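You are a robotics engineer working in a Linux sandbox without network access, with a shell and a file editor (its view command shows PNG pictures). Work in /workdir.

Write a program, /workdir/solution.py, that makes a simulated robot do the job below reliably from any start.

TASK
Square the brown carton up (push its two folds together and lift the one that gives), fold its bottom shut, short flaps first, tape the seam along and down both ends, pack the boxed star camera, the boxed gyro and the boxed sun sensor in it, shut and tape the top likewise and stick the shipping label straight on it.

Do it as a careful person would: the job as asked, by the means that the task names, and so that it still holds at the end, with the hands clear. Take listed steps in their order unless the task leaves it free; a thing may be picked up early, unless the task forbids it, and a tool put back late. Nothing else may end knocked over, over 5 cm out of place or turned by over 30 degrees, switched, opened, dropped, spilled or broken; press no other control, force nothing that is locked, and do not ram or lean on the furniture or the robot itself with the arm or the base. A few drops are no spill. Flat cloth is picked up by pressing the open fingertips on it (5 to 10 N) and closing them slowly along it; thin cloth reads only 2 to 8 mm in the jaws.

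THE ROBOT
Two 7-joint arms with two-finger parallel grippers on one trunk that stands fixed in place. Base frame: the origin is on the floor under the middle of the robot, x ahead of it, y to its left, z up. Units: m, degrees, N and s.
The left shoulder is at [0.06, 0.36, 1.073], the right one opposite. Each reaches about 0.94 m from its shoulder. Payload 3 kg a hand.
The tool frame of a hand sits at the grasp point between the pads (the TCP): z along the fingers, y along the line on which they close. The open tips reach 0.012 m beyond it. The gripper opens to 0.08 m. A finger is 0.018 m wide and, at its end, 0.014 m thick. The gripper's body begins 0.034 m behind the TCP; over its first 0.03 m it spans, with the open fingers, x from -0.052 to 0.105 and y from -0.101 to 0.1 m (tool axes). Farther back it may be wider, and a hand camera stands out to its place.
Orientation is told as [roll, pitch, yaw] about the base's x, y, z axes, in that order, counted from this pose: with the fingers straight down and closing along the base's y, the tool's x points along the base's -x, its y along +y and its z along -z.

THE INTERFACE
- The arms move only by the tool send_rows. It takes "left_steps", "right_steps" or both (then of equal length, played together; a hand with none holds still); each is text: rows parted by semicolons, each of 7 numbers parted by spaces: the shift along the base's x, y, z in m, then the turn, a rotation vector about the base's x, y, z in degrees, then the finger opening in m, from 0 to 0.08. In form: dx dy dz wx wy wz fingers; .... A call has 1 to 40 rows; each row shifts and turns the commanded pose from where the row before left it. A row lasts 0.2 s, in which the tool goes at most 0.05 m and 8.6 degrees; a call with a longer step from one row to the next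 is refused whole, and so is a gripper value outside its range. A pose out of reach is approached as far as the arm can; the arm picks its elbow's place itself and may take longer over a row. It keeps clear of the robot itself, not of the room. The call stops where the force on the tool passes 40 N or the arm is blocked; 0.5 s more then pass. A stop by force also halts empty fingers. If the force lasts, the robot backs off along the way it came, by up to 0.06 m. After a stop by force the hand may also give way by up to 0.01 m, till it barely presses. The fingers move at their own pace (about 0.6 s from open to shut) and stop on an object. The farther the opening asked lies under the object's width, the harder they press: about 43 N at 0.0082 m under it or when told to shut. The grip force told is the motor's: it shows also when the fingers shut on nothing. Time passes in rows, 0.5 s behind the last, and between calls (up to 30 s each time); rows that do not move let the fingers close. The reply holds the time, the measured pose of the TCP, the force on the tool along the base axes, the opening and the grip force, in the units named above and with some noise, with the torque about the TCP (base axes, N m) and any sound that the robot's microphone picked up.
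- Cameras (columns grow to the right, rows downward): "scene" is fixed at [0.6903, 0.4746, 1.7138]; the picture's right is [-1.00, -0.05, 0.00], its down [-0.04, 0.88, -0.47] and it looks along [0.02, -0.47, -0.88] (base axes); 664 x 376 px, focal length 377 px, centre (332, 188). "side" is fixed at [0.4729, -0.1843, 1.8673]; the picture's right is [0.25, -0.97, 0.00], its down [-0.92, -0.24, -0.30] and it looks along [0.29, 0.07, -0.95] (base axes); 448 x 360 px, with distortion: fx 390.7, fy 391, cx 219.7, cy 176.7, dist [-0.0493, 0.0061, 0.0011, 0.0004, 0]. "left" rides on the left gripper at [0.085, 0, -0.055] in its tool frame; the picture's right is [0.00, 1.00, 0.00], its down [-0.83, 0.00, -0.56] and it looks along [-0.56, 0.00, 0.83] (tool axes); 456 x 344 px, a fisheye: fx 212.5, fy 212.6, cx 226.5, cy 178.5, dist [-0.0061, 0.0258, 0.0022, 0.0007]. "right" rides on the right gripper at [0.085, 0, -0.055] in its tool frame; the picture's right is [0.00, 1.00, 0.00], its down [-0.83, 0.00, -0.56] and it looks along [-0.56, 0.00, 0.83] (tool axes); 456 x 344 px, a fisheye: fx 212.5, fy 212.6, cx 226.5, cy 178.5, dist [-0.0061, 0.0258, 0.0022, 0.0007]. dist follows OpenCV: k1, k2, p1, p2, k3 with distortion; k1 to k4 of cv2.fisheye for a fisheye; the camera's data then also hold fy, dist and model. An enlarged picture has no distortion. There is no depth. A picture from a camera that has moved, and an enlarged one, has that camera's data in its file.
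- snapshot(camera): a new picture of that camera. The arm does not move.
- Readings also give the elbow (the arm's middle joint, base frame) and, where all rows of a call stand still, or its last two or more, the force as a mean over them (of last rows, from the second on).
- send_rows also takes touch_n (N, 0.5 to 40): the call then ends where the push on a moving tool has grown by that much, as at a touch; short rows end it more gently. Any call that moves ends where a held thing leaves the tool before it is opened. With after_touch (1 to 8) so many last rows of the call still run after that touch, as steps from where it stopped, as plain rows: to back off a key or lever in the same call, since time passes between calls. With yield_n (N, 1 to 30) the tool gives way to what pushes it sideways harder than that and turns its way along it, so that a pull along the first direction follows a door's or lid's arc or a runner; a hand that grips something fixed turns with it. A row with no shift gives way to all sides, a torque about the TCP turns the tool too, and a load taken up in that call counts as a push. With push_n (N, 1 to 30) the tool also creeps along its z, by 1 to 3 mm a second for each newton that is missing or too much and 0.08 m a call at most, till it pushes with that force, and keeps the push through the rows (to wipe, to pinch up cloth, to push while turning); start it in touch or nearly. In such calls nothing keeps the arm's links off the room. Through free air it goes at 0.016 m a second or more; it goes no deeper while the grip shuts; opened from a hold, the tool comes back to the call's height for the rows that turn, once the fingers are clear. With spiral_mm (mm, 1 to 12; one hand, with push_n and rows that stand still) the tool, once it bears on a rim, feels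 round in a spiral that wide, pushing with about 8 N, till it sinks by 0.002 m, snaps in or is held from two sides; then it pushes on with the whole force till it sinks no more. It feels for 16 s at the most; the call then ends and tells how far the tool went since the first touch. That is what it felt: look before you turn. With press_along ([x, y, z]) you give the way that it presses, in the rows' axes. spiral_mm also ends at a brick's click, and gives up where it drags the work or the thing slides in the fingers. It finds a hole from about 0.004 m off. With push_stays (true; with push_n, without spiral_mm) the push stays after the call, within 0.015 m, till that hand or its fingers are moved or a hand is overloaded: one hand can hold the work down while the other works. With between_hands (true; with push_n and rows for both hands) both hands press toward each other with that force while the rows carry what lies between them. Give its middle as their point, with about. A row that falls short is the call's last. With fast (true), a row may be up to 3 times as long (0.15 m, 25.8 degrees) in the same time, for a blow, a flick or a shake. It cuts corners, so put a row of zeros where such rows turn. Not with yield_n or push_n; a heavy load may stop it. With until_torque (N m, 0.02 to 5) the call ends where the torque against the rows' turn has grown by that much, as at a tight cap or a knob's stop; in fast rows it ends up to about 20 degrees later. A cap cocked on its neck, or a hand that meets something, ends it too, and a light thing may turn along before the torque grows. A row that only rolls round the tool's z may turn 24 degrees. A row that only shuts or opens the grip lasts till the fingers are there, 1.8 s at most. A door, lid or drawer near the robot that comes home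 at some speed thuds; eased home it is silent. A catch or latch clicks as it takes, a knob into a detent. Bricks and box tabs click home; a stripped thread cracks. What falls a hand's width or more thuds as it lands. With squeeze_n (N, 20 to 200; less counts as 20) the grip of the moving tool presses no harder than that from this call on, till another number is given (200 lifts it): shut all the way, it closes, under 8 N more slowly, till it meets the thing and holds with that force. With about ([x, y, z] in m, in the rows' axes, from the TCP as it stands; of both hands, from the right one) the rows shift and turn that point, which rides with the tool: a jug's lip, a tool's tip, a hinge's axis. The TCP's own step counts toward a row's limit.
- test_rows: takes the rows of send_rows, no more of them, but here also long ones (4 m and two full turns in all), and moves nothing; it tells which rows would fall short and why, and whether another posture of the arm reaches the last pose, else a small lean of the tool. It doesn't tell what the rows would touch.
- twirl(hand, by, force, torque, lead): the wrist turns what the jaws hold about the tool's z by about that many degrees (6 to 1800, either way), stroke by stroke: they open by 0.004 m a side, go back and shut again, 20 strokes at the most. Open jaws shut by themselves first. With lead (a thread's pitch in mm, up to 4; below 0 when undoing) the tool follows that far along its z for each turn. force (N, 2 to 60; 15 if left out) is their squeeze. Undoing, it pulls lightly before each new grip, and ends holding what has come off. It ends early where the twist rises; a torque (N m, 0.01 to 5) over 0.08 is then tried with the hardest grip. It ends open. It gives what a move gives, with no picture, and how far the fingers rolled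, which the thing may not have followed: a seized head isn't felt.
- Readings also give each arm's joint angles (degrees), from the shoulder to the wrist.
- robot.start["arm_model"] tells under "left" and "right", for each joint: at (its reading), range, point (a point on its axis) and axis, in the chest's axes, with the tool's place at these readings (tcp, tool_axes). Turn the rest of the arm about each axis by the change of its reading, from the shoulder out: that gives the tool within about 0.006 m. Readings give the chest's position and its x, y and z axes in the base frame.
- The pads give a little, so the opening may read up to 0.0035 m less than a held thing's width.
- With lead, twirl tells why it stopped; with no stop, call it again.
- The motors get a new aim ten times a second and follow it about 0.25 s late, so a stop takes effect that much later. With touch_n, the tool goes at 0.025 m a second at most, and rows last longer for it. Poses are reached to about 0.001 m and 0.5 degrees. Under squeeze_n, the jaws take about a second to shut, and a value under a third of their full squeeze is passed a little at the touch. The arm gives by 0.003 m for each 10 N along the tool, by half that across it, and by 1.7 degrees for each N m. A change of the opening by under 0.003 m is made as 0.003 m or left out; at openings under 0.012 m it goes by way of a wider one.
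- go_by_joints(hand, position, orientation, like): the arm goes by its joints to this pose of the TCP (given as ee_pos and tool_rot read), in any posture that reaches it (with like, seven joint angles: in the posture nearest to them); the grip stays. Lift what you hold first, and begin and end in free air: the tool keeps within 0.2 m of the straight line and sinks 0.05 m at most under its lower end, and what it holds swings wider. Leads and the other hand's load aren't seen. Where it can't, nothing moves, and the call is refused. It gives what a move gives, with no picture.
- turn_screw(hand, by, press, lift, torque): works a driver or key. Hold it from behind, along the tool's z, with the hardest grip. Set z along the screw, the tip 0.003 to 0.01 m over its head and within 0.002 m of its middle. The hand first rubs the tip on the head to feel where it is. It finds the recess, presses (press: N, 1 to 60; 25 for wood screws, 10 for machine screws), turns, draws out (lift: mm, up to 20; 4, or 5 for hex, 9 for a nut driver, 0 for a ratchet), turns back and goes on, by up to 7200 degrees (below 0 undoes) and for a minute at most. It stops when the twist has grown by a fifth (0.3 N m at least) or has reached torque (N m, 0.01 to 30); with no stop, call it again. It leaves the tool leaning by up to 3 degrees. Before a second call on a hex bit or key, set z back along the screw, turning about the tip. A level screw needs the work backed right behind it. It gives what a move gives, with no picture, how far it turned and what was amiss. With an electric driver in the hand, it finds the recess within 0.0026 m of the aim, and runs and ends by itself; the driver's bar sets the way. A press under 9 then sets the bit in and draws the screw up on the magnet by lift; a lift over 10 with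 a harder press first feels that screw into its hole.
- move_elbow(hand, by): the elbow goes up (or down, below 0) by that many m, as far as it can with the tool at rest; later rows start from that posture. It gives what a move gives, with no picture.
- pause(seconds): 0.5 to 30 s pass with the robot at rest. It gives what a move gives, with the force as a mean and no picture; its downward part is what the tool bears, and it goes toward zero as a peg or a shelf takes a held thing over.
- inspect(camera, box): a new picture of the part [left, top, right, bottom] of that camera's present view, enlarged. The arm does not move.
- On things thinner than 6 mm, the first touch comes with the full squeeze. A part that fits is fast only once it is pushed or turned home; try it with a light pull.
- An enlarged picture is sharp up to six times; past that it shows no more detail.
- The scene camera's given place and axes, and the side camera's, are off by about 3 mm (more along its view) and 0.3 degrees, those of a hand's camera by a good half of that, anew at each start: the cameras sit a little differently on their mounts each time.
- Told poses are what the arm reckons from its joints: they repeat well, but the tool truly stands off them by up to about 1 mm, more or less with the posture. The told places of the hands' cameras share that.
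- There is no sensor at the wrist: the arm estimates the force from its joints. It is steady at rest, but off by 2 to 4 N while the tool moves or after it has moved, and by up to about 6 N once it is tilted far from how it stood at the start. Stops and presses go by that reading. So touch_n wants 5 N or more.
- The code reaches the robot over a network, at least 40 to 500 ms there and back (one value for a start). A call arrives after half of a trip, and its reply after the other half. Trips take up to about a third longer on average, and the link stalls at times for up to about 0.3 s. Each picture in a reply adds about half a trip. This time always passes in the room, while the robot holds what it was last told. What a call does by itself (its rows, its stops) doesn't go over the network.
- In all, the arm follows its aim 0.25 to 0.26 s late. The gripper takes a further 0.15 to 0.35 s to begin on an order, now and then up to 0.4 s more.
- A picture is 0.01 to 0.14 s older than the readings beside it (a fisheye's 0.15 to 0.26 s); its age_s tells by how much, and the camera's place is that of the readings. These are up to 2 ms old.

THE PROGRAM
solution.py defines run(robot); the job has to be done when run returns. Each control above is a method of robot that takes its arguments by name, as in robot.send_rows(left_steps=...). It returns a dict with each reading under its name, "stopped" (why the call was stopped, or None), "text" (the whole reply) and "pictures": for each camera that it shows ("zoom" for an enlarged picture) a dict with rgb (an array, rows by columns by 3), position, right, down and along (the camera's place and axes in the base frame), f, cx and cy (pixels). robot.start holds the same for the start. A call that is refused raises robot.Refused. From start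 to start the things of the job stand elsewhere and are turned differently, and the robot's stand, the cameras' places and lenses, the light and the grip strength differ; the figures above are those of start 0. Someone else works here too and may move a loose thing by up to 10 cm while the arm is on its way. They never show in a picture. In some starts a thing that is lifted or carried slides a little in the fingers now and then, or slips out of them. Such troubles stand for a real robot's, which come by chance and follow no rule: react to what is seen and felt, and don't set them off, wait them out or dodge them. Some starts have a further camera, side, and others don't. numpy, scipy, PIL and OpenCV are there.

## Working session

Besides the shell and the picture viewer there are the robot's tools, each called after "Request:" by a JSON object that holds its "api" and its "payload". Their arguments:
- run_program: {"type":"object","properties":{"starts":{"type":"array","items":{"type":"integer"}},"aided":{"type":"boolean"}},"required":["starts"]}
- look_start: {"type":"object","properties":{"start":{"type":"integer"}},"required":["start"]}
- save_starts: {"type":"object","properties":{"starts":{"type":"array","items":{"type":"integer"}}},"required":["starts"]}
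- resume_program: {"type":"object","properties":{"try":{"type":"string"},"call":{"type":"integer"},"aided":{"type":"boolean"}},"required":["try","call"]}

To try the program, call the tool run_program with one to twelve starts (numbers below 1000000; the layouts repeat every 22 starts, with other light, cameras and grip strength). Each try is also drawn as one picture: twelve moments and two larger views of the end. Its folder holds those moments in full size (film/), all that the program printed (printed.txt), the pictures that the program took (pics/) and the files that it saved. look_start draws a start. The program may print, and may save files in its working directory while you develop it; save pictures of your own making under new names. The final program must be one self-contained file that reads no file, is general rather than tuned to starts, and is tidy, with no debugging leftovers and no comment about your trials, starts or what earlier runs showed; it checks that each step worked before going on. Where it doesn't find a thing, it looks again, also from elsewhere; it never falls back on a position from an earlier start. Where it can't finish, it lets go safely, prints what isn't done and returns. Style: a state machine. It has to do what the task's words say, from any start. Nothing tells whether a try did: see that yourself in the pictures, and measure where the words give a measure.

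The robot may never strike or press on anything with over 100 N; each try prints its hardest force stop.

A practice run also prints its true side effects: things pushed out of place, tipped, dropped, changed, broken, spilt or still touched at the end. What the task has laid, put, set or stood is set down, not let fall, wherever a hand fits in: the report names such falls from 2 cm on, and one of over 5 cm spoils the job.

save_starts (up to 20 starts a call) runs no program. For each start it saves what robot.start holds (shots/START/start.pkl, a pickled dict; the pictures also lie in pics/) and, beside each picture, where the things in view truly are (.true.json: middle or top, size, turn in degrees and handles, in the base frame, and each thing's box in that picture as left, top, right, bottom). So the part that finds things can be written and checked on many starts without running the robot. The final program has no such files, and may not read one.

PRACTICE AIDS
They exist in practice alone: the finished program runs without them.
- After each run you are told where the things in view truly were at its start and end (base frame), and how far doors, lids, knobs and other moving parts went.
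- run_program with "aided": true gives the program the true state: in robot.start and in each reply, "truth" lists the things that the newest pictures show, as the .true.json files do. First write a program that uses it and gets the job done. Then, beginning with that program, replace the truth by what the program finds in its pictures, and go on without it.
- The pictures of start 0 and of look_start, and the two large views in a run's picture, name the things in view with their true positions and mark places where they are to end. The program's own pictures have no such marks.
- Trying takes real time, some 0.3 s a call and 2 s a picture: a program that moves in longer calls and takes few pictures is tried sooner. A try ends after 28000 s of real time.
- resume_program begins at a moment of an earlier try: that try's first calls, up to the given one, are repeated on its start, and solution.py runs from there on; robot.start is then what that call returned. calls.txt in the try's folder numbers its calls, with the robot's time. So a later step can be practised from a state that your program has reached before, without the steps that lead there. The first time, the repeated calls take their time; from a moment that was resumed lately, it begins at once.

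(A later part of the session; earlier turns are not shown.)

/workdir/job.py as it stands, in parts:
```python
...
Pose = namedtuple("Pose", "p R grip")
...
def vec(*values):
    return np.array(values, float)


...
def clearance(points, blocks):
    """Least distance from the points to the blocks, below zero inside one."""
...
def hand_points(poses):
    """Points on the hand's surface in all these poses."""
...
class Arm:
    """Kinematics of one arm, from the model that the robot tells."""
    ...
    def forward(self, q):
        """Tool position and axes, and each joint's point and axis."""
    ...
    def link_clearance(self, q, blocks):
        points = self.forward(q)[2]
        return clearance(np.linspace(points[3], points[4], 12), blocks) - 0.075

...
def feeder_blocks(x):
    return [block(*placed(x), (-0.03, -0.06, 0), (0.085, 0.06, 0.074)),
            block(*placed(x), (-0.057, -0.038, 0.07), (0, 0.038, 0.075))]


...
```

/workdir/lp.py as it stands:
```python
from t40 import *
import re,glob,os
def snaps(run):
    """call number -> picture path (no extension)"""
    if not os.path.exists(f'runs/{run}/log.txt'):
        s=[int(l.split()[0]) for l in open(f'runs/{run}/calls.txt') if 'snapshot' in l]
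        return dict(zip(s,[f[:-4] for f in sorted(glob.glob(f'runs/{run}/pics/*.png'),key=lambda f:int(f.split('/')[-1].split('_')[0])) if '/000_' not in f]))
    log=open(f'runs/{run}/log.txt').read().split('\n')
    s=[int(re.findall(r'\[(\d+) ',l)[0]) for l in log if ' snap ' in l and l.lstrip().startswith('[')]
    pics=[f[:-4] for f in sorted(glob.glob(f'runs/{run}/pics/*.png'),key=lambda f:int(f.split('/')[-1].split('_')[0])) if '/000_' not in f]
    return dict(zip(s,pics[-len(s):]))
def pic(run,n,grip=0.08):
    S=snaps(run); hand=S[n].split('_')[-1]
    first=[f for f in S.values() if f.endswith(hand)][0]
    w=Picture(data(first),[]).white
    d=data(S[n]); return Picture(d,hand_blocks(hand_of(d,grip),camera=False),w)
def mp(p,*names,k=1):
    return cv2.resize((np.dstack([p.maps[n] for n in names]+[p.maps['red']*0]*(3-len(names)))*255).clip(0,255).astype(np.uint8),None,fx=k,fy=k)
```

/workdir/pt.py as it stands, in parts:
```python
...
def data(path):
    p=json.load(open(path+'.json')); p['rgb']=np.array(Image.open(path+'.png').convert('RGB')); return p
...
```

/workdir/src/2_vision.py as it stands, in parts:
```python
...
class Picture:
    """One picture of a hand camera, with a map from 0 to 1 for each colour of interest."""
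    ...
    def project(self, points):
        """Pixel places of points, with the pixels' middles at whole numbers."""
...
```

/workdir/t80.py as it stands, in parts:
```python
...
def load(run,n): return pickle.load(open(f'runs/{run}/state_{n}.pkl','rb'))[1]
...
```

```bash
cd /workdir; cat > t84.py <<'E'
from lp import *
import sys
run=sys.argv[1]
S=snaps(run)
ims=[]
for n,f in S.items():
    if f.endswith('left') and n<=361:
        d=data(f)
        p=Picture(d,[])
        # is the feeder in view
        try:
            uv=p.project(np.array([[0.79,0.43,0.76]]))
        except Exception as e:
            print(e); break
        print(n,np.round(uv,0))
E
grep -n "class Picture" -A45 src/2_vision.py | head -90
```

```text
11:class Picture:
12-    """One picture of a hand camera, with a map from 0 to 1 for each colour of interest."""
13-
14-    def __init__(self, data, hidden, white=None):
15-        self.rgb = cv2.GaussianBlur(np.asarray(data["rgb"], np.float32), (0, 0), 0.6)
16-        self.eye = np.array(data["position"], float)
17-        self.axes = nearest_rotation(np.column_stack([data["right"], data["down"], data["along"]]))
18-        self.focal, self.centre = vec(data["f"], data.get("fy", data["f"])), vec(data["cx"], data["cy"])
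19-        self.fisheye = data.get("model") == "fisheye"
20-        self.dist = np.array(data["dist"], float) if data.get("dist") is not None else np.zeros(5)
21-        self.hidden = hidden
22-        self.white = self.table_colour() if white is None else white
23-        self.maps = self.colour_maps()
24-
25-    def project(self, points):
26-        """Pixel places of points, with the pixels' middles at whole numbers."""
27-        x, y, z = np.moveaxis((points - self.eye) @ self.axes, -1, 0)
28-        k, r = self.dist, np.hypot(x, y) + 1e-12
29-        if self.fisheye:
30-            t = np.arctan2(r, z)
31-            scale = t * (1 + k[0] * t ** 2 + k[1] * t ** 4 + k[2] * t ** 6 + k[3] * t ** 8) / r
32-        else:
33-            z = z.clip(1e-3)
34-            scale = (1 + k[0] * (r / z) ** 2 + k[1] * (r / z) ** 4) / z
35-        return np.stack([x * scale, y * scale], -1) * self.focal + self.centre - 0.5
36-
37-    def sample(self, image, points):
38-        """The image's values at a grid of points, zero outside the picture."""
39-        uv = self.project(points).astype(np.float32)
40-        return cv2.remap(image, uv[..., 0], uv[..., 1], cv2.INTER_LINEAR)
41-
42-    def table_colour(self):
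43-        colours = self.sample(self.rgb, table_grid(0.55, 0.88, -0.55, 0.55, 0.01)).reshape(-1, 3)
44-        plain = (colours.max(1) > 60) & (colours.min(1) > 0.7 * colours.max(1))
45-        return np.median(colours[plain], axis=0)
46-
47-    def colour_maps(self):
48-        r, g, b = np.moveaxis((self.rgb + 2) / (self.white + 2), -1, 0)
49-        greenness, warmth = (2 * g - r - b) / (r + g + b), (r - b) / (r + b)
50-        lit = (self.rgb.max(2) > 12).astype(np.float32)
51-        maps = {"red": ramp(-greenness, 0.135, 0.1) * (warmth > 0.08),
52-                "green": ramp(greenness, 0.11, 0.08) * (g > r) * (g > b),
53-                "yellow": ramp(greenness, 0.075, 0.05) * (r >= g) * (warmth > 0.12),
54-                "blue": ramp(-warmth, 0.21, 0.1) * (b > g)}
55-        vivid = cv2.dilate(np.max(list(maps.values()), axis=0).astype(np.float32), np.ones((3, 3)))
56-        maps["card"] = ramp(warmth, 0.12, 0.08) * (1 - vivid)
```

View /workdir/runs/077_start231/film.png

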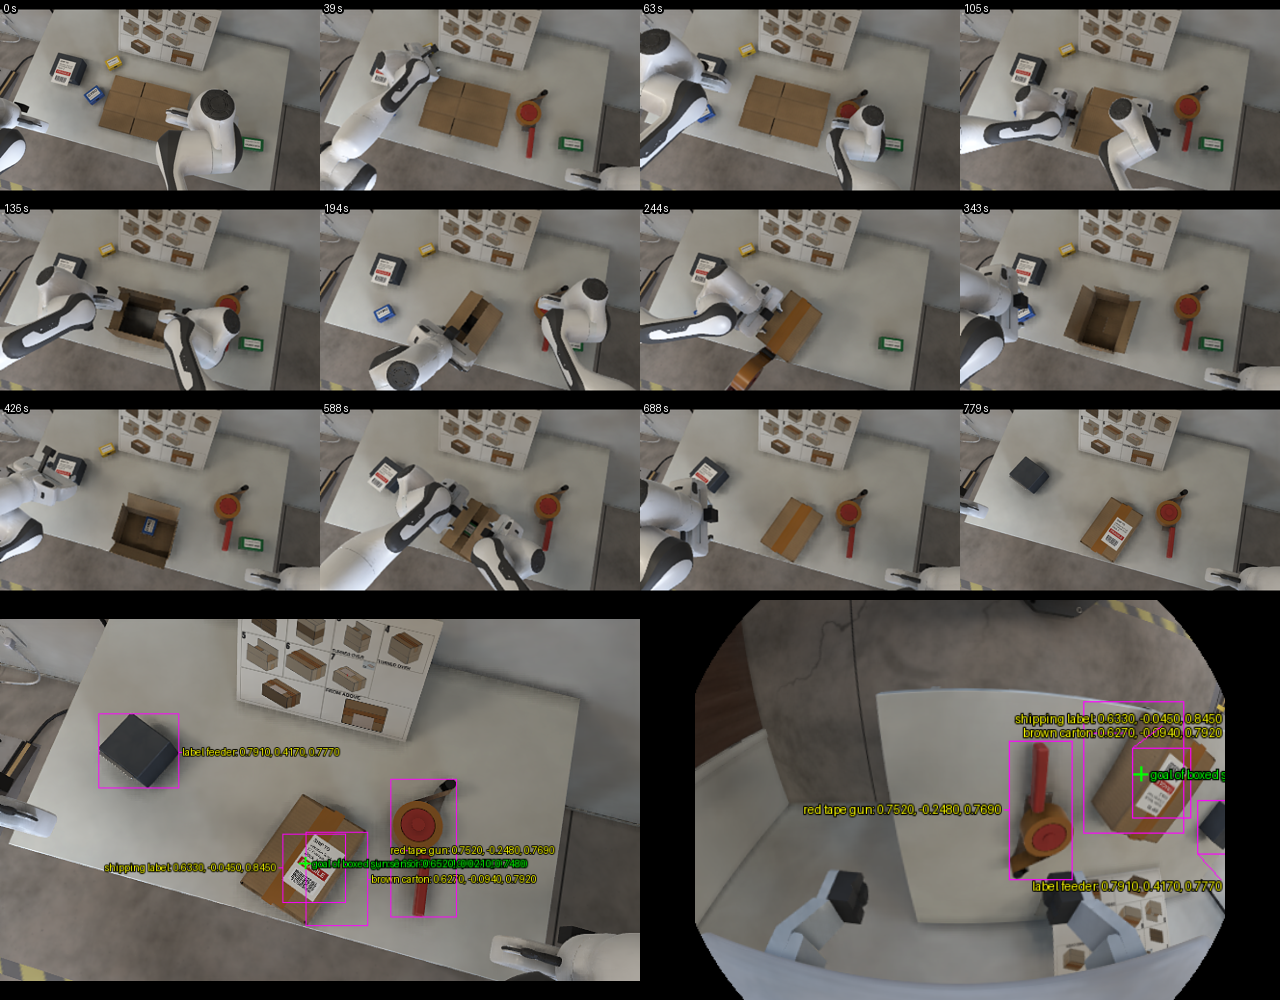

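```bash
cd /workdir; sed -n 404,486p runs/077_start231/log.txt | grep -v "^ truth" | cut -c1-200; grep -n "def draw_box" -B2 -A50 src/6_job.py; grep -n "def way_cost" -B3 -A75 src/4_body.py
```

```text
STATE pack call 214 t=404 wall=636
 [215 408s] travel:1469 send | R [ 0.5502 -0.4196 1.0992] F[0 0 0] g0.0801/0 q[ 0 -10 -7 126 -1 64 -6]
 [216 411s] look_from:1473 send | L [0.8493 0.4168 0.9781] F[ 0 -1 1] g0.0801/0 q[ -1 51 -9 55 16 70 -70]
 [217 411s] look_from:1476 snap left
 [218 414s] look_from:1473 send | L [0.7964 0.2896 0.9794] F[-1 0 0] g0.0801/0 q[ 16 51 -22 55 23 86 27]
 [219 414s] look_from:1476 snap left
    find sun sensor: [  0.9718   0.2994 130.3125   0.       0.74     0.       0.    ] fits [(0.92, 0.87), (0.79, 1.0)] truth: 
 [220 416s] travel:1469 send | R [ 0.5499 -0.4197 1.0995] F[0 0 1] g0.0801/0 q[ 0 -11 -7 126 -1 64 -6]
 [221 418s] travel:1469 send | L [0.7199 0.2894 1.0697] F[-1 -1 0] g0.0801/0 q[ 23 29 -25 79 18 84 28]
 [222 422s] travel:1469 go_b | L [0.7484 0.3755 1.0696] F[ 0 -1 0] g0.0801/0 q[ -8 18 7 98 1 52 -76]
 [223 426s] travel:1469 go_b | L [0.7199 0.3131 1.0695] F[-2 -1 1] g0.0801/0 q[ -58 18 60 126 -31 2 -171]
 [224 429s] travel:1469 send | L [0.9394 0.3125 0.8469] F[-1 -1 1] g0.0148/0 q[ -17 75 32 58 -39 12 -179]
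 [225 430s] draw:2276 send | L [0.9388 0.3132 0.8118] F[-1 0 0] g0.0148/0 q[ -16 80 32 54 -39 11 -180]
 [226 432s] draw:2277 send | L [0.9393 0.3139 0.787 ] F[-1 -2 1] g0.0148/0 q[ -15 84 32 48 -38 11 -182]
 TEXT stopped in row 1 (left hand): the force on the tool changed by as much as was asked; the commanded pose now lies on the row's line, as far along as the tool got
 [227 435s] draw:2279 send | L [0.8513 0.2552 0.7895] F[8 3 6] g0.0148/0 q[ -4 62 6 82 -43 -10 -154]
 [228 437s] draw:2280 send | L [0.8492 0.2522 0.8542] F[-1 -2 0] g0.0148/0 q[ -6 54 9 88 -44 -7 -152]
STATE pack call 228 t=437 wall=672
 [229 438s] travel:1469 send | R [ 0.5499 -0.4196 1.0995] F[-1 -1 0] g0.0801/0 q[ 0 -11 -7 126 -1 64 -6]
 [230 441s] travel:1469 send | L [0.8817 0.2372 0.8548] F[-2 0 1] g0.0798/0 q[ 18 62 -12 60 -19 43 -113]
 [231 441s] take_box:1669 snap left
    find sun sensor: None fits [(0.0, 0.0, [0.764, 0.149, 130.312, 0.0, 0.74, 0.0, 0.0])] truth: 
 [232 445s] look_from:1473 send | L [0.6702 0.2702 1.1001] F[0 0 0] g0.0798/0 q[ 36 12 -30 100 6 69 4] | R [ 0.6703 -0.2206 1.0992] F[-1 1 1] g0.0801/0 q[10 13 3 98 -1 70 13]
 [233 445s] look_from:1476 snap left
 [234 445s] look_from:1476 snap right
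    find sun sensor: [  0.9431   0.2809 138.75     0.       0.74     0.       0.    ] fits [(0.85, 0.77)] truth: 
 [235 448s] travel:1469 send | R [ 0.5499 -0.4204 1.1006] F[-1 -1 1] g0.0801/0 q[ -1 -11 -6 126 -1 64 -6]
 [236 450s] look_from:1473 send | L [0.8554 0.4 0.9778] F[-2 -2 1] g0.0798/0 q[ 3 54 -15 52 21 72 -70]
 [237 450s] look_from:1476 snap left
 [238 454s] look_from:1473 send | L [0.8017 0.2701 0.9794] F[-2 -1 0] g0.0798/0 q[ 18 55 -27 50 28 90 28]
 [239 454s] look_from:1476 snap left
    find sun sensor: [  0.9438   0.2809 130.3125   0.       0.74     0.       0.    ] fits [(0.92, 0.86), (0.8, 1.0)] truth: 
 [240 456s] travel:1469 send | R [ 0.5501 -0.42 1.1005] F[-1 1 0] g0.0801/0 q[ 0 -10 -6 126 -1 64 -6]
 [241 457s] travel:1469 send | L [0.7196 0.2706 1.0702] F[-2 0 1] g0.0798/0 q[ 30 32 -34 78 23 86 26]
 [242 461s] travel:1469 go_b | L [0.7356 0.3159 1.0692] F[-2 0 0] g0.0798/0 q[ -1 19 3 94 8 60 -78]
 [243 464s] travel:1469 go_b | L [0.7203 0.2746 1.0703] F[-1 0 0] g0.0798/0 q[ -29 11 36 118 -5 23 -185]
 [244 466s] travel:1469 send | L [0.9292 0.2744 0.847 ] F[-1 0 0] g0.0153/0 q[ -7 71 22 52 -22 31 -183]
 [245 468s] draw:2276 send | L [0.9298 0.2754 0.8116] F[-1 0 0] g0.0153/0 q[ -6 76 22 48 -23 29 -184]
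 [246 470s] draw:2277 send | L [0.9302 0.275 0.7871] F[-1 -1 1] g0.0153/0 q[ -5 80 22 43 -22 29 -185]
 TEXT stopped in row 1 (left hand): the force on the tool changed by as much as was asked; the commanded pose now lies on the row's line, as far along as the tool got
 [247 472s] draw:2279 send | L [0.8702 0.2464 0.7869] F[0 0 3] g0.0153/0 q[ -6 64 17 74 -27 14 -173]
 [248 473s] draw:2280 send | L [0.8691 0.2448 0.8544] F[-1 0 0] g0.0153/0 q[ -8 56 20 79 -27 18 -173]
STATE pack call 248 t=473 wall=715
 [249 474s] travel:1469 send | R [ 0.55 -0.4201 1.1005] F[0 1 2] g0.0801/0 q[ -1 -10 -6 126 -1 64 -6]
 [250 477s] travel:1469 send | L [0.8832 0.2509 0.8554] F[-1 0 1] g0.0801/0 q[ 15 61 -8 61 -22 43 -113]
 [251 477s] take_box:1669 snap left
    find sun sensor: [  0.8839   0.2488 130.0781   0.       0.74     0.       0.    ] fits [(0.92, 0.86)] truth: 
 [252 478s] take:1558 send | L [0.8838 0.2489 0.8109] F[-2 -1 1] g0.0801/0 q[ 15 67 -8 57 -23 41 -111]
 [253 480s] take:1559 send | L [0.8835 0.2483 0.7666] F[-2 -1 1] g0.0801/0 q[ 15 73 -8 53 -23 40 -110]
 [254 482s] take:1561 send | L [0.8835 0.2483 0.7665] F[-2 -1 1] g0.0697/35 q[ 15 73 -8 52 -23 40 -110]
 [255 482s] take:1562 snap left
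 [256 483s] lift:1578 send | L [0.8834 0.2488 0.7908] F[-1 0 -2] g0.0697/34 q[ 15 69 -8 56 -23 40 -111]
 [257 490s] travel:1469 send | L [0.5973 0.0017 0.9757] F[-1 -1 -1] g0.0697/34 q[ 42 41 -19 72 23 96 20]
 [258 491s] pack:2041 send | L [0.5981 0.0003 0.871 ] F[-1 1 0] g0.0697/34 q[ 42 48 -17 77 24 84 18]
 [259 492s] set_down:1583 send | L [0.5982 0.0004 0.8013] F[-1 0 0] g0.0697/34 q[ 42 54 -17 76 26 79 16]
 [260 494s] set_down:1584 send | L [0.5991 0.0013 0.7733] F[ 1 -1 0] g0.0697/34 q[ 41 58 -16 74 26 78 16]
 TEXT stopped in row 1 (left hand): the force on the tool changed by as much as was asked; the commanded pose now lies on the row's line, as far along as the tool got
 [261 496s] set_down:1587 send | L [0.5981 0.001 0.7739] F[0 0 3] g0.0798/0 q[ 41 57 -16 74 27 77 16]
 [262 499s] pack:2043 send | L [0.5978 0.0014 0.9756] F[-2 -1 1] g0.0798/0 q[ 41 40 -17 73 22 94 21]
 [263 499s] pack:2044 snap left
    find sun sensor: [ 0.5969  0.0012 87.2969  0.      0.745   0.      0.    ] fits [(0.99, 0.93)] truth: 
 [264 502s] look_from:1473 send | L [0.5486 0.2129 1.1394] F[-1 1 0] g0.0798/0 q[ 40 -13 -24 124 3 62 -54] | R [ 0.5495 -0.2141 1.1383] F[-2 0 0] g0.0801/0 q[ 15 -12 -1 124 8 63 -57]
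 [265 502s] look_from:1476 snap left
 [266 502s] look_from:1476 snap right
    find top: [  0.6283  -0.0083  -2.5      2.5      1.625    6.5    -27.3125 -37.25  ] fits [(0.96, 0.83)] truth: 
STATE pack call 266 t=502 wall=757
 [267 505s] travel:1469 send | L [0.5508 0.4204 1.0998] F[-2 0 1] g0.0798/0 q[ 23 -12 -29 126 -6 65 -2]
879-        self.places[name] = there
880-
881:    def draw_box(self, name):
882-        x, others = self.examine(name), self.obstacles(name)
883-        grips = [grip for grip in moving_grips(name, x) if grip.unease(name, x) < 1.1]
884-
885-        def is_good(there, margin):
886-            return (there[0] > 0.58 and 0.05 - self.edges["right"] < there[1] < self.edges["left"] - 0.05
887-                    and any(self.way_cost(grip.hand, grip.way(name, there), others) < 0.03 / margin for grip in grips))
888-
889-        middle, M, half = box_blocks(name, x)[0]
890-        tops = [middle + M @ ((half - (0.011, 0.011, 0)) * (i, j, 1)) for i in (-1, 0, 1) for j in (-1, 0, 1)]
891-        self.draw(name, HANDS, tops, is_good)
892-
893-    def draw_gun(self, x):
894-        def is_good(there, margin):
895-            lying = toppled(there) if x[3] >= ON_ROLL else there
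896-            hold = handle_end(lying, 1, 0) if x[3] == UPSIDE_DOWN else gun_grip(lying, 0.05)
897-            return (self.body.arms["right"].overreach(hold) < 0.015 - margin
898-                    and self.gun_fits(there, margin) and self.gun_fits(lying, margin)
899-                    and clearance(hand_points([hold]), self.obstacles("tape gun")) > 0.7 * margin
900-                    and (self.gun_is_handy, self.flip_plan, self.topple_plan, self.topple_plan)[int(x[3])](there))
901-
902-        tops = [gun_top(x), *(gun_top(x) + CIRCLE[::3] * 0.035 if x[3] < ON_ROLL else ())]
903-        self.draw("tape gun", ["right"], tops, is_good)
904-
905-    def topple_plan(self, x):
906-        """The hand's way to ease a gun that stands on edge over on its side plate; None if there is no room."""
907-        push = -gun_frame(x)[1][:, 2]
908-        starts = [Pose(gun_top(x) - push * 0.06 - UP * 0.008, leaning(np.cross(push, UP) * side, lean), 0.0)
909-                  for side in (-1, 1) for lean in range(-30, 31, 10)]
910-        ways = [("right", start, shifted(start, push * 0.1)) for start in starts]
911-        return self.way_to_touch("tape gun", x, ways) if self.gun_fits(toppled(x), 0.01) else None
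912-
913-    def topple_gun(self, x, hand, start, end):
914-        self.approach(hand, start)
915-        self.body.move(solo(hand, start), speed=0.08)
916-        self.body.move(solo(hand, end, shifted(end, UP * 0.05)), speed=0.03)
917-        self.places["tape gun"] = toppled(x)
918-
919-    def flip_plan(self, x):
920-        """A grip on the end of an upturned gun's handle, a place to lay it the other way, and the poses to there."""
921-        arm, others = self.body.arms["right"], self.obstacles("tape gun")
922-        spots = [vec(a, b, turn, FLAT) for a in np.arange(0.62, 0.81, 0.04) for b in np.arange(-0.6, -0.15, 0.04)
923-                 for turn in range(-180, 180, 30) if abs(wrap(turn - x[2] - 180)) < 100]
924-        spots.sort(key=lambda spot: np.linalg.norm(spot[:2] - self.gun_rest[:2]) + abs(spot[2]) / 500)
925-        for side in sorted((-1, 1), key=lambda side: side * cos(x[2])):
926-            grips = {lean: handle_end(x, side, lean) for lean in range(-30, 31, 10)}
927-            grip = self.best_way([(grip, "right", [grip], abs(lean) / 20) for lean, grip in grips.items()],
928-                                 others + gun_blocks(x)[1:])
929-            if grip is None:
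930-                continue
931-            posture, hanging = arm.posture(grip), arm.drawn_in(Pose(grip.p + UP * 0.33, grips[0].R, 0.0), -0.01)
```

```bash
cd /workdir; sed -n 835,880p src/6_job.py; grep -n "def way_cost" -B1 -A62 src/6_job.py;  grep -n "def approach" -A30 src/6_job.py; grep -n "def hand_points" -B1 -A25 src/*.py; grep -n "def hand_blocks" -A25 src/*.py; grep -n "def clearance" -A14 src/*.py
```

```text
    def gun_fits(self, x, room):
        """Whether the gun would lie safely on the table at x, this far from other things."""
        points = skin(gun_blocks(x), 0.04)
        return (gun_top(x)[0] > 0.61 and x[0] > 0.6 and points[:, 1].min() > -0.03 - self.edges["right"]
                and x[1] > 0.08 - self.edges["right"] and clearance(points, self.obstacles("tape gun")) > room)

    def way_to_touch(self, name, x, ways):
        """The best of these (hand, first pose, last pose) to touch a thing that lies at x; None if none will do."""
        blade = [] if name in BOXES else gun_blade(x)
        return self.best_way([((hand, *way), hand, way, 1 + way[0].R[2, 2]) for hand, *way in ways
                              if clearance(hand_points(way[:1]), blade) > 0.005], self.obstacles(name))

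    def approach(self, hand, pose):
        self.travel({OTHER[hand]: self.parked(OTHER[hand])})
        self.travel({hand: self.body.arms[hand].lifted(pose, pose.p[2] + 0.06)})

    def draw(self, name, hands, tops, is_good):
        """Press the fingertips on a thing at one of these points, and draw it to the nearest place that is good."""
        body, x, others = self.body, self.places[name], self.obstacles(name)
        points = skin(self.blocks(name), 0.04)
        room = min(clearance(points, others), 0.015) - 0.005
        presses = [touching(top, UP, leaning(rot_z(turn)[:, 0], lean), 0.015)
                   for top in tops for turn in range(-75, 76, 15) for lean in range(0, 61, 15)]
        presses = [(hand, press) for hand in hands for press in presses
                   if self.way_cost(hand, [press], others) < np.inf]
        if not presses:
            raise Trouble(f"the {name} is out of reach")
        grid = np.arange(-0.36, 0.37, 0.03)
        shifts = sorted((vec(a, b, 0) for a in grid for b in grid), key=np.linalg.norm)[5:]
        for margin, shift in itertools.product((0.03, 0.012), shifts):
            there = np.r_[x[:3] + shift, x[3:]]
            is_free = all(clearance(points + shift * share, others) > room for share in np.linspace(1, 0.1, 10))
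            ways = ((hand, press, shifted(press, shift)) for hand, press in presses)
            if is_free and is_good(there, margin) and (way := self.way_to_touch(name, x, ways)):
                break
        else:
            raise Trouble(f"there is no room to draw the {name} nearer")
        hand, press, _ = way
        self.approach(hand, press)
        body.move(solo(hand, shifted(press, UP * 0.025)), speed=0.1)
        if body.move(solo(hand, shifted(press, UP * -0.015)), touch=8):
            pressed = shifted(body.aim[hand], UP * -0.002)
            body.move(solo(hand, pressed, shifted(pressed, shift)), speed=0.06)
        body.move(solo(hand, shifted(body.aim[hand], UP * 0.07)), speed=0.12)
        self.places[name] = there

227-
228:    def way_cost(self, hand, way, obstacles):
229-        """How tight and how far away these poses are; infinite where the hand has no room or reach."""
230-        overreach = max(map(self.body.arms[hand].overreach, way))
231-        if overreach > 0.006:
232-            return np.inf
233-        points = hand_points(way)
234-        room = min(clearance(points, obstacles), points[:, 2].min() - TABLE + 0.004)
235-        return 400 * max(0, 0.015 - room) + 80 * max(0, overreach + 0.02) if room > 0.005 else np.inf
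236-
237-    def way_strain(self, hand, way, obstacles):
238-        """How awkward the arm's posture is in the last of these poses; infinite where it has none."""
239-        arm = self.body.arms[hand]
240-        q = arm.posture(way[-1])
241-        if q is None or arm.follow(q, [shifted(way[-1], UP * 0.09)]) is None or arm.link_clearance(q, obstacles) < 0:
242-            return np.inf
243-        return arm.strain(q)
244-
245-    def best_way(self, options, obstacles):
246-        """Of these (choice, hand, poses, unease), the choice with the most room and the easiest posture, if any."""
247-        costs = [unease + self.way_cost(hand, way, obstacles) for _, hand, way, unease in options]
248-        best, least = None, np.inf
249-        for i in np.argsort(costs)[:30]:
250-            choice, hand, way, _ = options[i]
251-            if costs[i] < least and (cost := costs[i] + self.way_strain(hand, way, obstacles)) < least:
252-                best, least = choice, cost
253-        return best
254-
255-    def best_grip(self, name, grips, obstacles):
256-        x = self.places[name]
257-        return self.best_way([(grip, grip.hand, grip.way(name, x), grip.unease(name, x)) for grip in grips], obstacles)
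258-
259-    def take_box(self, name, grips):
260-        """Pick a box up by the best of these grips, and return that grip; None if none will do."""
261-        for _ in range(3):
262-            grip = self.best_grip(name, grips, self.obstacles(name))
263-            if grip is None:
264-                return None
265-            self.travel({OTHER[grip.hand]: self.parked(OTHER[grip.hand])})
266-            self.travel({grip.hand: shifted(grip.way(name, self.places[name])[-1], UP * 0.09)})
267-            if self.still_there(name, self.body.look(grip.hand)):
268-                x = self.places[name]
269-                self.take(name, grip.hand, grip.way(name, x), grip.pose(name, x), grip.width(name, x))
270-                self.lift()
271-                return grip
272-        raise Trouble(f"the {name} keeps moving")
273-
274-    def parked(self, hand):
275-        """The hand's present pose if that is high up on its own side, else one that is."""
276-        aim = self.body.aim[hand]
277-        if aim.p[2] > 1.04 and SIDE[hand] * aim.p[1] > 0.36:
278-            return aim
279-        return Pose(vec(0.55, SIDE[hand] * 0.42, 1.1), FINGERS_DOWN, OPEN)
280-
281-    def move_box_aside(self, name, needed):
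282-        """Set a box down clear of the needed room and easy to pick up; draw it nearer if it cannot be gripped."""
283-        grip = self.take_box(name, moving_grips(name, self.places[name]))
284-        if grip is None:
285-            return self.draw_box(name)
286-        self.put_box_down(grip, self.grasp.place[3], needed)
287-
288-    def put_box_down(self, grip, stance, needed):
289-        name, here = self.grasp.name, self.body.aim[grip.hand].p
290-        obstacles, options, outermost = self.obstacles(), [], min(self.edges[grip.hand] - 0.045, 0.59)
847:    def approach(self, hand, pose):
848-        self.travel({OTHER[hand]: self.parked(OTHER[hand])})
849-        self.travel({hand: self.body.arms[hand].lifted(pose, pose.p[2] + 0.06)})
850-
851-    def draw(self, name, hands, tops, is_good):
852-        """Press the fingertips on a thing at one of these points, and draw it to the nearest place that is good."""
853-        body, x, others = self.body, self.places[name], self.obstacles(name)
854-        points = skin(self.blocks(name), 0.04)
855-        room = min(clearance(points, others), 0.015) - 0.005
856-        presses = [touching(top, UP, leaning(rot_z(turn)[:, 0], lean), 0.015)
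857-                   for top in tops for turn in range(-75, 76, 15) for lean in range(0, 61, 15)]
858-        presses = [(hand, press) for hand in hands for press in presses
859-                   if self.way_cost(hand, [press], others) < np.inf]
860-        if not presses:
861-            raise Trouble(f"the {name} is out of reach")
862-        grid = np.arange(-0.36, 0.37, 0.03)
863-        shifts = sorted((vec(a, b, 0) for a in grid for b in grid), key=np.linalg.norm)[5:]
864-        for margin, shift in itertools.product((0.03, 0.012), shifts):
865-            there = np.r_[x[:3] + shift, x[3:]]
866-            is_free = all(clearance(points + shift * share, others) > room for share in np.linspace(1, 0.1, 10))
867-            ways = ((hand, press, shifted(press, shift)) for hand, press in presses)
868-            if is_free and is_good(there, margin) and (way := self.way_to_touch(name, x, ways)):
869-                break
870-        else:
871-            raise Trouble(f"there is no room to draw the {name} nearer")
872-        hand, press, _ = way
873-        self.approach(hand, press)
874-        body.move(solo(hand, shifted(press, UP * 0.025)), speed=0.1)
875-        if body.move(solo(hand, shifted(press, UP * -0.015)), touch=8):
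876-            pressed = shifted(body.aim[hand], UP * -0.002)
877-            body.move(solo(hand, pressed, shifted(pressed, shift)), speed=0.06)
src/1_base.py-179-
src/1_base.py:180:def hand_points(poses):
src/1_base.py-181-    """Points on the hand's surface in all these poses."""
src/1_base.py-182-    points = []
src/1_base.py-183-    for pose in poses:
src/1_base.py-184-        grip = round(pose.grip, 2)
src/1_base.py-185-        if grip not in HAND_SKINS:
src/1_base.py-186-            HAND_SKINS[grip] = skin(hand_blocks(Pose(np.zeros(3), np.eye(3), grip)))
src/1_base.py-187-        points.append(pose.p + HAND_SKINS[grip] @ pose.R.T)
src/1_base.py-188-    return np.vstack(points)
src/1_base.py-189-
src/1_base.py-190-
src/1_base.py-191-def looking(eye, target, grip=OPEN):
src/1_base.py-192-    """Pose that puts the hand's camera at eye, aimed at target, with the fingers on the far side."""
src/1_base.py-193-    along = unit(target - eye)
src/1_base.py-194-    right = unit(np.cross(UP, along))
src/1_base.py-195-    R = np.column_stack([right, np.cross(along, right), along]) @ CAMERA_AXES.T
src/1_base.py-196-    return Pose(eye - R @ CAMERA_AT, R, grip)
src/1_base.py-197-
src/1_base.py-198-
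src/1_base.py-199-class Arm:
src/1_base.py-200-    """Kinematics of one arm, from the model that the robot tells."""
src/1_base.py-201-
src/1_base.py-202-    EASY = vec(0, 15, 0, 110, 0, 65, -20)
src/1_base.py-203-    EASY_SPREAD = vec(60, 60, 60, 80, 80, 70, 200)
src/1_base.py-204-
src/1_base.py-205-    def __init__(self, start, hand):
src/1_base.py:165:def hand_blocks(pose, camera=True):
src/1_base.py-166-    w = pose.grip / 2
src/1_base.py-167-    spans = [((-0.024, -0.102, -0.07), (0.024, 0.102, -0.034)), ((-0.032, -0.1, -0.11), (0.032, 0.1, -0.065)),
src/1_base.py-168-             ((-0.052, -0.017, -0.082), (-0.02, 0.017, -0.045)), ((-0.046, -0.046, -0.21), (0.046, 0.046, -0.11))]
src/1_base.py-169-    for side in (-1, 1):
src/1_base.py-170-        spans += [((-0.01, side * w, -0.012), (0.01, side * (w + 0.015), 0.012)),
src/1_base.py-171-                  ((-0.011, side * (w + 0.003), -0.034), (0.011, side * (w + 0.027), -0.01))]
src/1_base.py-172-    if camera:
src/1_base.py-173-        spans += [((0.075, -0.015, -0.082), (0.11, 0.015, -0.049)), ((0.03, -0.01, -0.105), (0.09, 0.01, -0.07))]
src/1_base.py-174-    return [block(pose.p, pose.R, *span) for span in spans]
src/1_base.py-175-
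src/1_base.py-176-
src/1_base.py-177-HAND_SKINS = {}
src/1_base.py-178-
src/1_base.py-179-
src/1_base.py-180-def hand_points(poses):
src/1_base.py-181-    """Points on the hand's surface in all these poses."""
src/1_base.py-182-    points = []
src/1_base.py-183-    for pose in poses:
src/1_base.py-184-        grip = round(pose.grip, 2)
src/1_base.py-185-        if grip not in HAND_SKINS:
src/1_base.py-186-            HAND_SKINS[grip] = skin(hand_blocks(Pose(np.zeros(3), np.eye(3), grip)))
src/1_base.py-187-        points.append(pose.p + HAND_SKINS[grip] @ pose.R.T)
src/1_base.py-188-    return np.vstack(points)
src/1_base.py-189-
src/1_base.py-190-
src/1_base.py:141:def clearance(points, blocks):
src/1_base.py-142-    """Least distance from the points to the blocks, below zero inside one."""
src/1_base.py-143-    least = 1.0
src/1_base.py-144-    for b in blocks:
src/1_base.py-145-        beyond = np.abs((points - b.centre) @ b.R) - b.half
src/1_base.py-146-        least = min(least, (np.linalg.norm(beyond.clip(0), axis=1) + beyond.max(1).clip(None, 0)).min())
src/1_base.py-147-    return least
src/1_base.py-148-
src/1_base.py-149-
src/1_base.py-150-def skin(blocks, spacing=0.018):
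src/1_base.py-151-    """Points spread over the faces of the blocks."""
src/1_base.py-152-    points = []
src/1_base.py-153-    for b in blocks:
src/1_base.py-154-        grid = np.array(list(itertools.product(*(np.linspace(-1, 1, int(2 * h / spacing) + 2) for h in b.half))))
src/1_base.py-155-        points.append(b.centre + (grid[np.abs(grid).max(1) == 1] * b.half) @ b.R.T)
```

```bash
cd /workdir; sed -n 199,300p src/1_base.py; grep -n "def feeder_blocks" -A12 src/*.py; grep -n "def obstacles" -A14 src/6_job.py;  grep -n "def blocks" -A14 src/6_job.py; grep -n "def travel" -A32 src/6_job.py; grep -n "^22[4-8] " runs/077_start231/calls.txt | cut -c1-400
```

```text
class Arm:
    """Kinematics of one arm, from the model that the robot tells."""

    EASY = vec(0, 15, 0, 110, 0, 65, -20)
    EASY_SPREAD = vec(60, 60, 60, 80, 80, 70, 200)

    def __init__(self, start, hand):
        model = start["arm_model"][hand]
        chest, axes = np.array(start["chest position"]), np.array(start["chest axes"]).T
        self.at, self.range = np.array(model["at"]), np.array(model["range"])
        self.points = chest + np.array(model["point"]) @ axes.T
        self.axes = np.array([unit(axes @ a) for a in model["axis"]])
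        self.skew = np.array([np.cross(np.eye(3), a) for a in self.axes])
        self.tcp = chest + axes @ model["tcp"]
        self.tool = nearest_rotation(axes @ np.array(model["tool_axes"]).T)

    def forward(self, q):
        """Tool position and axes, and each joint's point and axis."""
        t = np.radians(q - self.at)[:, None, None]
        turns = np.eye(3) + np.sin(t) * self.skew + (1 - np.cos(t)) * (self.skew @ self.skew)
        R, shift, points, axes = np.eye(3), np.zeros(3), np.empty((7, 3)), np.empty((7, 3))
        for i in range(7):
            points[i], axes[i] = R @ self.points[i] + shift, R @ self.axes[i]
            R = R @ turns[i]
            shift = points[i] - R @ self.points[i]
        return R @ self.tcp + shift, R @ self.tool, points, axes

    def inverse(self, pose, q, ease=30):
        """Joint angles for the pose, found from q and eased away from the limits; None if out of reach."""
        q = np.array(q, float)
        middle, half = self.range.mean(1), np.ptp(self.range, axis=1) / 2
        for step in range(ease + 25):
            p, R, points, axes = self.forward(q)
            error = np.r_[pose.p - p, 0.3 * cv2.Rodrigues(pose.R @ R.T)[0].ravel()]
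            if step >= ease and np.linalg.norm(error) < 5e-4:
                return q
            J = np.vstack([np.cross(axes, p - points).T, 0.3 * axes.T])
            used = (q - middle) / half
            weighted = np.clip(1 - used ** 12, 0.02, 1)[:, None] * J.T
            inverse = weighted @ np.linalg.inv(J @ weighted + 2e-4 * np.eye(6))
            dq = inverse @ error
            if step < ease:
                pull = -0.3 * used ** 7 - 4 * (q - self.EASY) / self.EASY_SPREAD ** 2
                dq += pull - inverse @ (J @ pull)
            dq *= min(1, 0.4 / (np.abs(dq).max() + 1e-9))
            q = np.clip(q + np.degrees(dq), self.range[:, 0], self.range[:, 1])
        return None

    def strain(self, q):
        """How awkward a posture is: far from the easy one, stretched, or near a limit."""
        room = np.minimum(q - self.range[:, 0], self.range[:, 1] - q)
        return (((q - self.EASY) / self.EASY_SPREAD) ** 2).sum() + ((25 - room).clip(0) ** 2).sum() / 100

    def posture(self, pose):
        """The least awkward joint angles for the pose, or None."""
        found = [self.inverse(pose, np.r_[self.EASY[:6], roll]) for roll in (-150, -45, 60)]
        return min((q for q in found if q is not None), key=self.strain, default=None)

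    def follow(self, q, poses):
        """The joint angles after going straight through the poses from q, or None if they cannot be followed."""
        for pose in densely([Pose(*self.forward(q)[:2], 0), *poses], 0.06, 15)[1:]:
            q = self.inverse(pose, q, ease=3)
            if q is None:
                return None
        return q

    def overreach(self, pose):
        """By how much the pose needs the wrist farther from the shoulder than a slightly bent arm holds it."""
        x, y, z = (pose.p - self.points[1]) @ pose.R
        return np.hypot(np.hypot(x, y) - 0.088, z - 0.207) - 0.705

    def drawn_in(self, pose, allowed=0.0):
        """The pose, shifted level toward the shoulder as far as it takes to bring it within reach."""
        inward = unit((self.points[1] - pose.p) * (1, 1, 0))
        for _ in range(30):
            if self.overreach(pose) <= max(allowed, 0):
                break
            pose = shifted(pose, inward * 0.008)
        return pose

    def lifted(self, pose, height):
        return self.drawn_in(raised(pose, height), self.overreach(pose))

    def link_clearance(self, q, blocks):
        points = self.forward(q)[2]
        return clearance(np.linspace(points[3], points[4], 12), blocks) - 0.075

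    def link_blocks(self, q):
        """Rough blocks round the forearm and the wrist."""
        points = self.forward(q)[2]
        blocks = []
        for a, b in ((points[3], points[4]), (points[4], points[6])):
            R = axes_from(unit(b - a), vec(0.1, 1, 0.01))
            blocks.append(block(a, R, (-0.09, -0.09, -0.06), (0.09, 0.09, np.linalg.norm(b - a) + 0.06)))
        return blocks

src/3_things.py:94:def feeder_blocks(x):
src/3_things.py-95-    return [block(*placed(x), (-0.03, -0.06, 0), (0.085, 0.06, 0.074)),
src/3_things.py-96-            block(*placed(x), (-0.057, -0.038, 0.07), (0, 0.038, 0.075))]
src/3_things.py-97-
src/3_things.py-98-
src/3_things.py-99-def feeder_shape(x):
src/3_things.py-100-    label = placed(x, FEEDER_TOP)
src/3_things.py-101-    return [("dark", corners(feeder_blocks(x)[0])), (None, label_corners(*label)),
src/3_things.py-102-            ("red", corners(block(*label, (-0.0115, -0.0335, 0), (0.0045, 0.0335, 0))))]
src/3_things.py-103-
src/3_things.py-104-
src/3_things.py-105-def leaflet_plane(x):
src/3_things.py-106-    origin, M = placed(x, TABLE + 0.133)
63:    def obstacles(self, *but):
64-        return self.blocks(*(name for name in self.places if name not in but)) + self.carton_blocks()
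65-
66-    def travel(self, goals, like=None):
67-        self.body.travel(goals, self.obstacles(), like)
68-
69-    def look_from(self, goals, carton=None):
70-        obstacles = self.blocks(*self.places) + (carton or self.carton_blocks())
71-        self.body.travel({hand: self.body.arms[hand].drawn_in(goal) for hand, goal in goals.items()}, obstacles)
72-        for hand in goals:
73-            self.body.keep_posture(hand)
74-        return self.body.look(*goals)
75-
76-    def in_front(self, name):
77-        """What may hide a thing. The flat carton is too low to hide a loose one."""
57:    def blocks(self, *names):
58-        return [b for name in names if name in self.places for b in MODELS[name].blocks(self.places[name])]
59-
60-    def carton_blocks(self):
61-        return [] if self.carton is None else MODELS[self.form].blocks(self.carton)
62-
63-    def obstacles(self, *but):
64-        return self.blocks(*(name for name in self.places if name not in but)) + self.carton_blocks()
65-
66-    def travel(self, goals, like=None):
67-        self.body.travel(goals, self.obstacles(), like)
68-
69-    def look_from(self, goals, carton=None):
70-        obstacles = self.blocks(*self.places) + (carton or self.carton_blocks())
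71-        self.body.travel({hand: self.body.arms[hand].drawn_in(goal) for hand, goal in goals.items()}, obstacles)
66:    def travel(self, goals, like=None):
67-        self.body.travel(goals, self.obstacles(), like)
68-
69-    def look_from(self, goals, carton=None):
70-        obstacles = self.blocks(*self.places) + (carton or self.carton_blocks())
71-        self.body.travel({hand: self.body.arms[hand].drawn_in(goal) for hand, goal in goals.items()}, obstacles)
72-        for hand in goals:
73-            self.body.keep_posture(hand)
74-        return self.body.look(*goals)
75-
76-    def in_front(self, name):
77-        """What may hide a thing. The flat carton is too low to hide a loose one."""
78-        others = ("tape gun", "label feeder") if name in LOOSE_THINGS else LOOSE_THINGS
79-        hiding = self.blocks(*(other for other in others if other != name))
80-        return hiding + (self.carton_blocks() if self.form != "flat" or name == "leaflet" else [])
81-
82-    def decoys(self, name):
83-        """What may be taken for a loose thing by its colour."""
84-        return self.blocks("label feeder") if name in BOXES else []
85-
86-    def locate(self, name, pictures, near=None):
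87-        """Find a thing anywhere on the table; a fallen box in any stance that the fingers have not ruled out."""
88-        hidden, decoys = self.in_front(name), self.decoys(name)
89-        if name not in self.fallen:
90-            return find(name, pictures, hidden, decoys)
91-        if name == "tape gun":
92-            return find_fallen_gun(pictures, hidden, self.blocks("leaflet") + self.carton_blocks(), near)
93-        stances = [stance for stance in (FLAT, ON_SIDE, ON_END) if stance != self.ruled_out.get(name)]
94-        return find_fallen_box(name, pictures, hidden, decoys, self.obstacles(name), stances, near)
95-
96-    def search(self, *names):
97-        """Look over the whole table for these things, from further places while one is missing."""
98-        missing = list(names)
224:224 428.7 s send_rows
225:225 429.8 s send_rows
226:226 432.0 s send_rows
227:227 434.8 s send_rows
228:228 436.8 s send_rows
```

```bash
cd /workdir; cat > t84.py <<'E'
from job import *
import pickle
import glob
start=pickle.load(open(sorted(glob.glob('shots/*/start.pkl'))[0],'rb'))
arm=Arm(start,'left')
F=feeder_blocks(vec(0.792,0.4325,-1.75))
F2=feeder_blocks(vec(0.7655,0.4285,-21.25))
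for q in ([-17,75,32,58,-39,12,-179],[-15,84,32,48,-38,11,-182],[-9,73,19,65,-40,0,-168],[-4,62,6,82,-43,-10,-154],[-5,80,22,43,-22,29,-185],[-6,64,17,74,-27,14,-173]):
    q=np.array(q,float)
    p,R,pts,ax=arm.forward(q)
    hp=hand_points([Pose(p,R,0.015)])
    print(p.round(3),'z',R[:,2].round(2),'x',R[:,0].round(2),'hand',round(clearance(hp,F),3),'link',round(arm.link_clearance(q,F),3),round(arm.link_clearance(q,F2),3))
    print('   ',pts[3].round(3),pts[4].round(3),pts[5].round(3),pts[6].round(3), 'wrist dist',[round(clearance(pts[i][None],F),3) for i in (4,5,6)])
print(F[0])
E
python3 t84.py; grep -n "    def travel" -A75 src/4_body.py
```

```text
[0.937 0.308 0.84 ] z [ 0.67 -0.19 -0.72] x [ 0.69 -0.19  0.7 ] hand 0.035 link 0.041 0.039
    [0.382 0.413 1.087] [0.737 0.365 0.927] [0.737 0.365 0.927] [0.87  0.327 0.912] wrist dist [np.float64(0.116), np.float64(0.116), np.float64(0.107)]
[0.942 0.323 0.792] z [ 0.69 -0.17 -0.71] x [ 0.68 -0.17  0.71] hand 0.008 link -0.009 -0.013
    [0.382 0.401 1.037] [0.739 0.37  0.876] [0.739 0.37  0.876] [0.873 0.34  0.863] wrist dist [np.float64(0.066), np.float64(0.066), np.float64(0.057)]
[0.905 0.257 0.794] z [ 0.69 -0.19 -0.7 ] x [ 0.66 -0.22  0.72] hand 0.006 link 0.015 0.005
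    [0.385 0.384 1.091] [0.71  0.333 0.877] [0.71  0.333 0.877] [0.836 0.276 0.864] wrist dist [np.float64(0.09), np.float64(0.09), np.float64(0.108)]
[0.856 0.267 0.798] z [ 0.69 -0.17 -0.71] x [ 0.68 -0.2   0.71] hand -0.005 link 0.03 0.017
    [0.377 0.374 1.149] [0.671 0.355 0.889] [0.671 0.355 0.889] [0.788 0.284 0.868] wrist dist [np.float64(0.105), np.float64(0.105), np.float64(0.104)]
[0.934 0.274 0.796] z [ 0.5  -0.13 -0.85] x [ 0.83 -0.22  0.52] hand 0.03 link 0.053 0.049
    [0.386 0.357 1.053] [0.755 0.314 0.927] [0.755 0.314 0.927] [0.884 0.288 0.882] wrist dist [np.float64(0.128), np.float64(0.128), np.float64(0.107)]
[0.873 0.244 0.793] z [ 0.5  -0.13 -0.86] x [ 0.83 -0.22  0.52] hand 0.018 link 0.07 0.063
    [0.379 0.369 1.141] [0.7   0.301 0.924] [0.7   0.301 0.924] [0.823 0.257 0.878] wrist dist [np.float64(0.145), np.float64(0.145), np.float64(0.131)]
Block(centre=array([0.81948717, 0.43166019, 0.777     ]), R=array([[ 0.99953359,  0.03053851,  0.        ],
       [-0.03053851,  0.99953359,  0.        ],
       [ 0.        ,  0.        ,  1.        ]]), half=array([0.0575, 0.06  , 0.037 ]))
178:    def travel(self, goals, obstacles, like=None):
179-        """Bring the hands to their goals through free air, by the joints where rows would end in a poor posture."""
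180-        routes = {}
181-        for hand, goal in goals.items():
182-            arm, plan = self.arms[hand], self.low_route if self.holds(hand) else self.route
183-            route = plan(hand, goal, obstacles)
184-            best = arm.posture(goal) if like is None else arm.inverse(goal, like, ease=0)
185-            if best is None:
186-                raise Trouble("a pose is out of reach")
187-            reached = arm.follow(self.joints(hand), route)
188-            if reached is None or like is not None or arm.strain(reached) > arm.strain(best) + 2:
189-                self.change_posture(hand, goal, best)
190-                route = plan(hand, goal, obstacles)
191-            routes[hand] = route
192-        self.move([{hand: pose for hand, pose in zip(routes, poses) if pose}
193-                   for poses in itertools.zip_longest(*routes.values())])
194-        self.aim.update({hand: gripping(self.pose(hand), goal.grip) for hand, goal in goals.items()})
195-
196-    def change_posture(self, hand, goal, posture):
197-        """High above the table, go by the joints to a pose from which rows lead to the goal in this posture."""
198-        def ways_aloft(pose, q):
199-            for outward in (0.25, 0.1, -1):
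200-                x, y, z = pose.p
201-                aloft = vec(min(x, 0.72), SIDE[hand] * max(SIDE[hand] * y, outward), max(z, self.SAFE_HEIGHT))
202-                way = [arm.lifted(pose, 0.95), arm.drawn_in(pose._replace(p=aloft))]
203-                reached = arm.follow(q, way)
204-                if reached is not None:
205-                    return way, reached
206-            return [arm.lifted(pose, 1.0)], q
207-
208-        arm = self.arms[hand]
209-        self.move(solo(hand, *ways_aloft(self.aim[hand], self.joints(hand))[0]))
210-        way, like = ways_aloft(goal, posture)
211-        self.go_by_joints(hand, way[-1], like)
212-
213-    def keep_posture(self, hand, like=None):
214-        """Where the arm has drifted from its best posture, or from the one asked for, bring it back in place."""
215-        arm, pose, q = self.arms[hand], self.aim[hand], self.joints(hand)
216-        best = arm.posture(pose) if like is None else arm.inverse(pose, like, ease=0)
217-        if best is None:
218-            return
219-        if arm.strain(q) > arm.strain(best) + 1.5 if like is None else np.abs(q - best).max() > 20:
220-            self.go_by_joints(hand, pose, best)
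```

```bash
cd /workdir; cat >> t84.py <<'E'
print()
for q in ([2.7,-3.6,1.8,128.1,0.1,55.5,4.4],[-15,84,32,48,-38,11,-182],[-9,73,19,65,-40,0,-168],[-4,62,6,82,-43,-10,-154],[-5,80,22,43,-22,29,-185],[-6,64,17,74,-27,14,-173]):
    p,R,pts,ax=arm.forward(np.array(q,float))
    print(ax[5].round(2),[round(clearance((pts[5]+ax[5]*s)[None],F)-0.055,3) for s in (-0.08,0,0.08)])
E
python3 t84.py | tail -6; grep -n "def densely" -A14 src/1_base.py; grep -n "link_clearance\|link_blocks\|way_strain\|way_cost" src/*.py
```

```text
[0.08 1.   0.  ] [np.float64(0.467), np.float64(0.446), np.float64(0.439)]
[ 0.22  0.98 -0.02] [np.float64(0.055), np.float64(0.011), np.float64(0.004)]
[0.42 0.89 0.18] [np.float64(0.093), np.float64(0.035), np.float64(0.021)]
[0.53 0.78 0.33] [np.float64(0.1), np.float64(0.05), np.float64(0.048)]
[ 0.18  0.98 -0.05] [np.float64(0.127), np.float64(0.073), np.float64(0.054)]
[0.36 0.93 0.06] [np.float64(0.146), np.float64(0.09), np.float64(0.061)]
128:def densely(poses, length=0.03, angle=10):
129-    return poses[:1] + [p for a, b in zip(poses, poses[1:]) for p in divided(a, b, strides(a, b, length, angle))]
130-
131-
132-def block(origin, R, low, high):
133-    low, high = np.array(low, float), np.array(high, float)
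134-    return Block(origin + R @ (low + high) / 2, R, np.abs(high - low) / 2)
135-
136-
137-def corners(b):
138-    return b.centre + (CORNERS * b.half) @ b.R.T
139-
140-
141-def clearance(points, blocks):
142-    """Least distance from the points to the blocks, below zero inside one."""
src/1_base.py:282:    def link_clearance(self, q, blocks):
src/1_base.py:286:    def link_blocks(self, q):
src/4_body.py:48:        return hand_blocks(self.pose(hand)) + self.arms[hand].link_blocks(self.joints(hand))
src/6_job.py:228:    def way_cost(self, hand, way, obstacles):
src/6_job.py:237:    def way_strain(self, hand, way, obstacles):
src/6_job.py:241:        if q is None or arm.follow(q, [shifted(way[-1], UP * 0.09)]) is None or arm.link_clearance(q, obstacles) < 0:
src/6_job.py:247:        costs = [unease + self.way_cost(hand, way, obstacles) for _, hand, way, unease in options]
src/6_job.py:251:            if costs[i] < least and (cost := costs[i] + self.way_strain(hand, way, obstacles)) < least:
src/6_job.py:301:            return self.way_cost(*way) < leeway and self.way_strain(*way) < 3 + leeway
src/6_job.py:833:        return self.way_cost(*way) < np.inf and self.way_strain(*way) < 10
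src/6_job.py:859:                   if self.way_cost(hand, [press], others) < np.inf]
src/6_job.py:887:                    and any(self.way_cost(grip.hand, grip.way(name, there), others) < 0.03 / margin for grip in grips))
```

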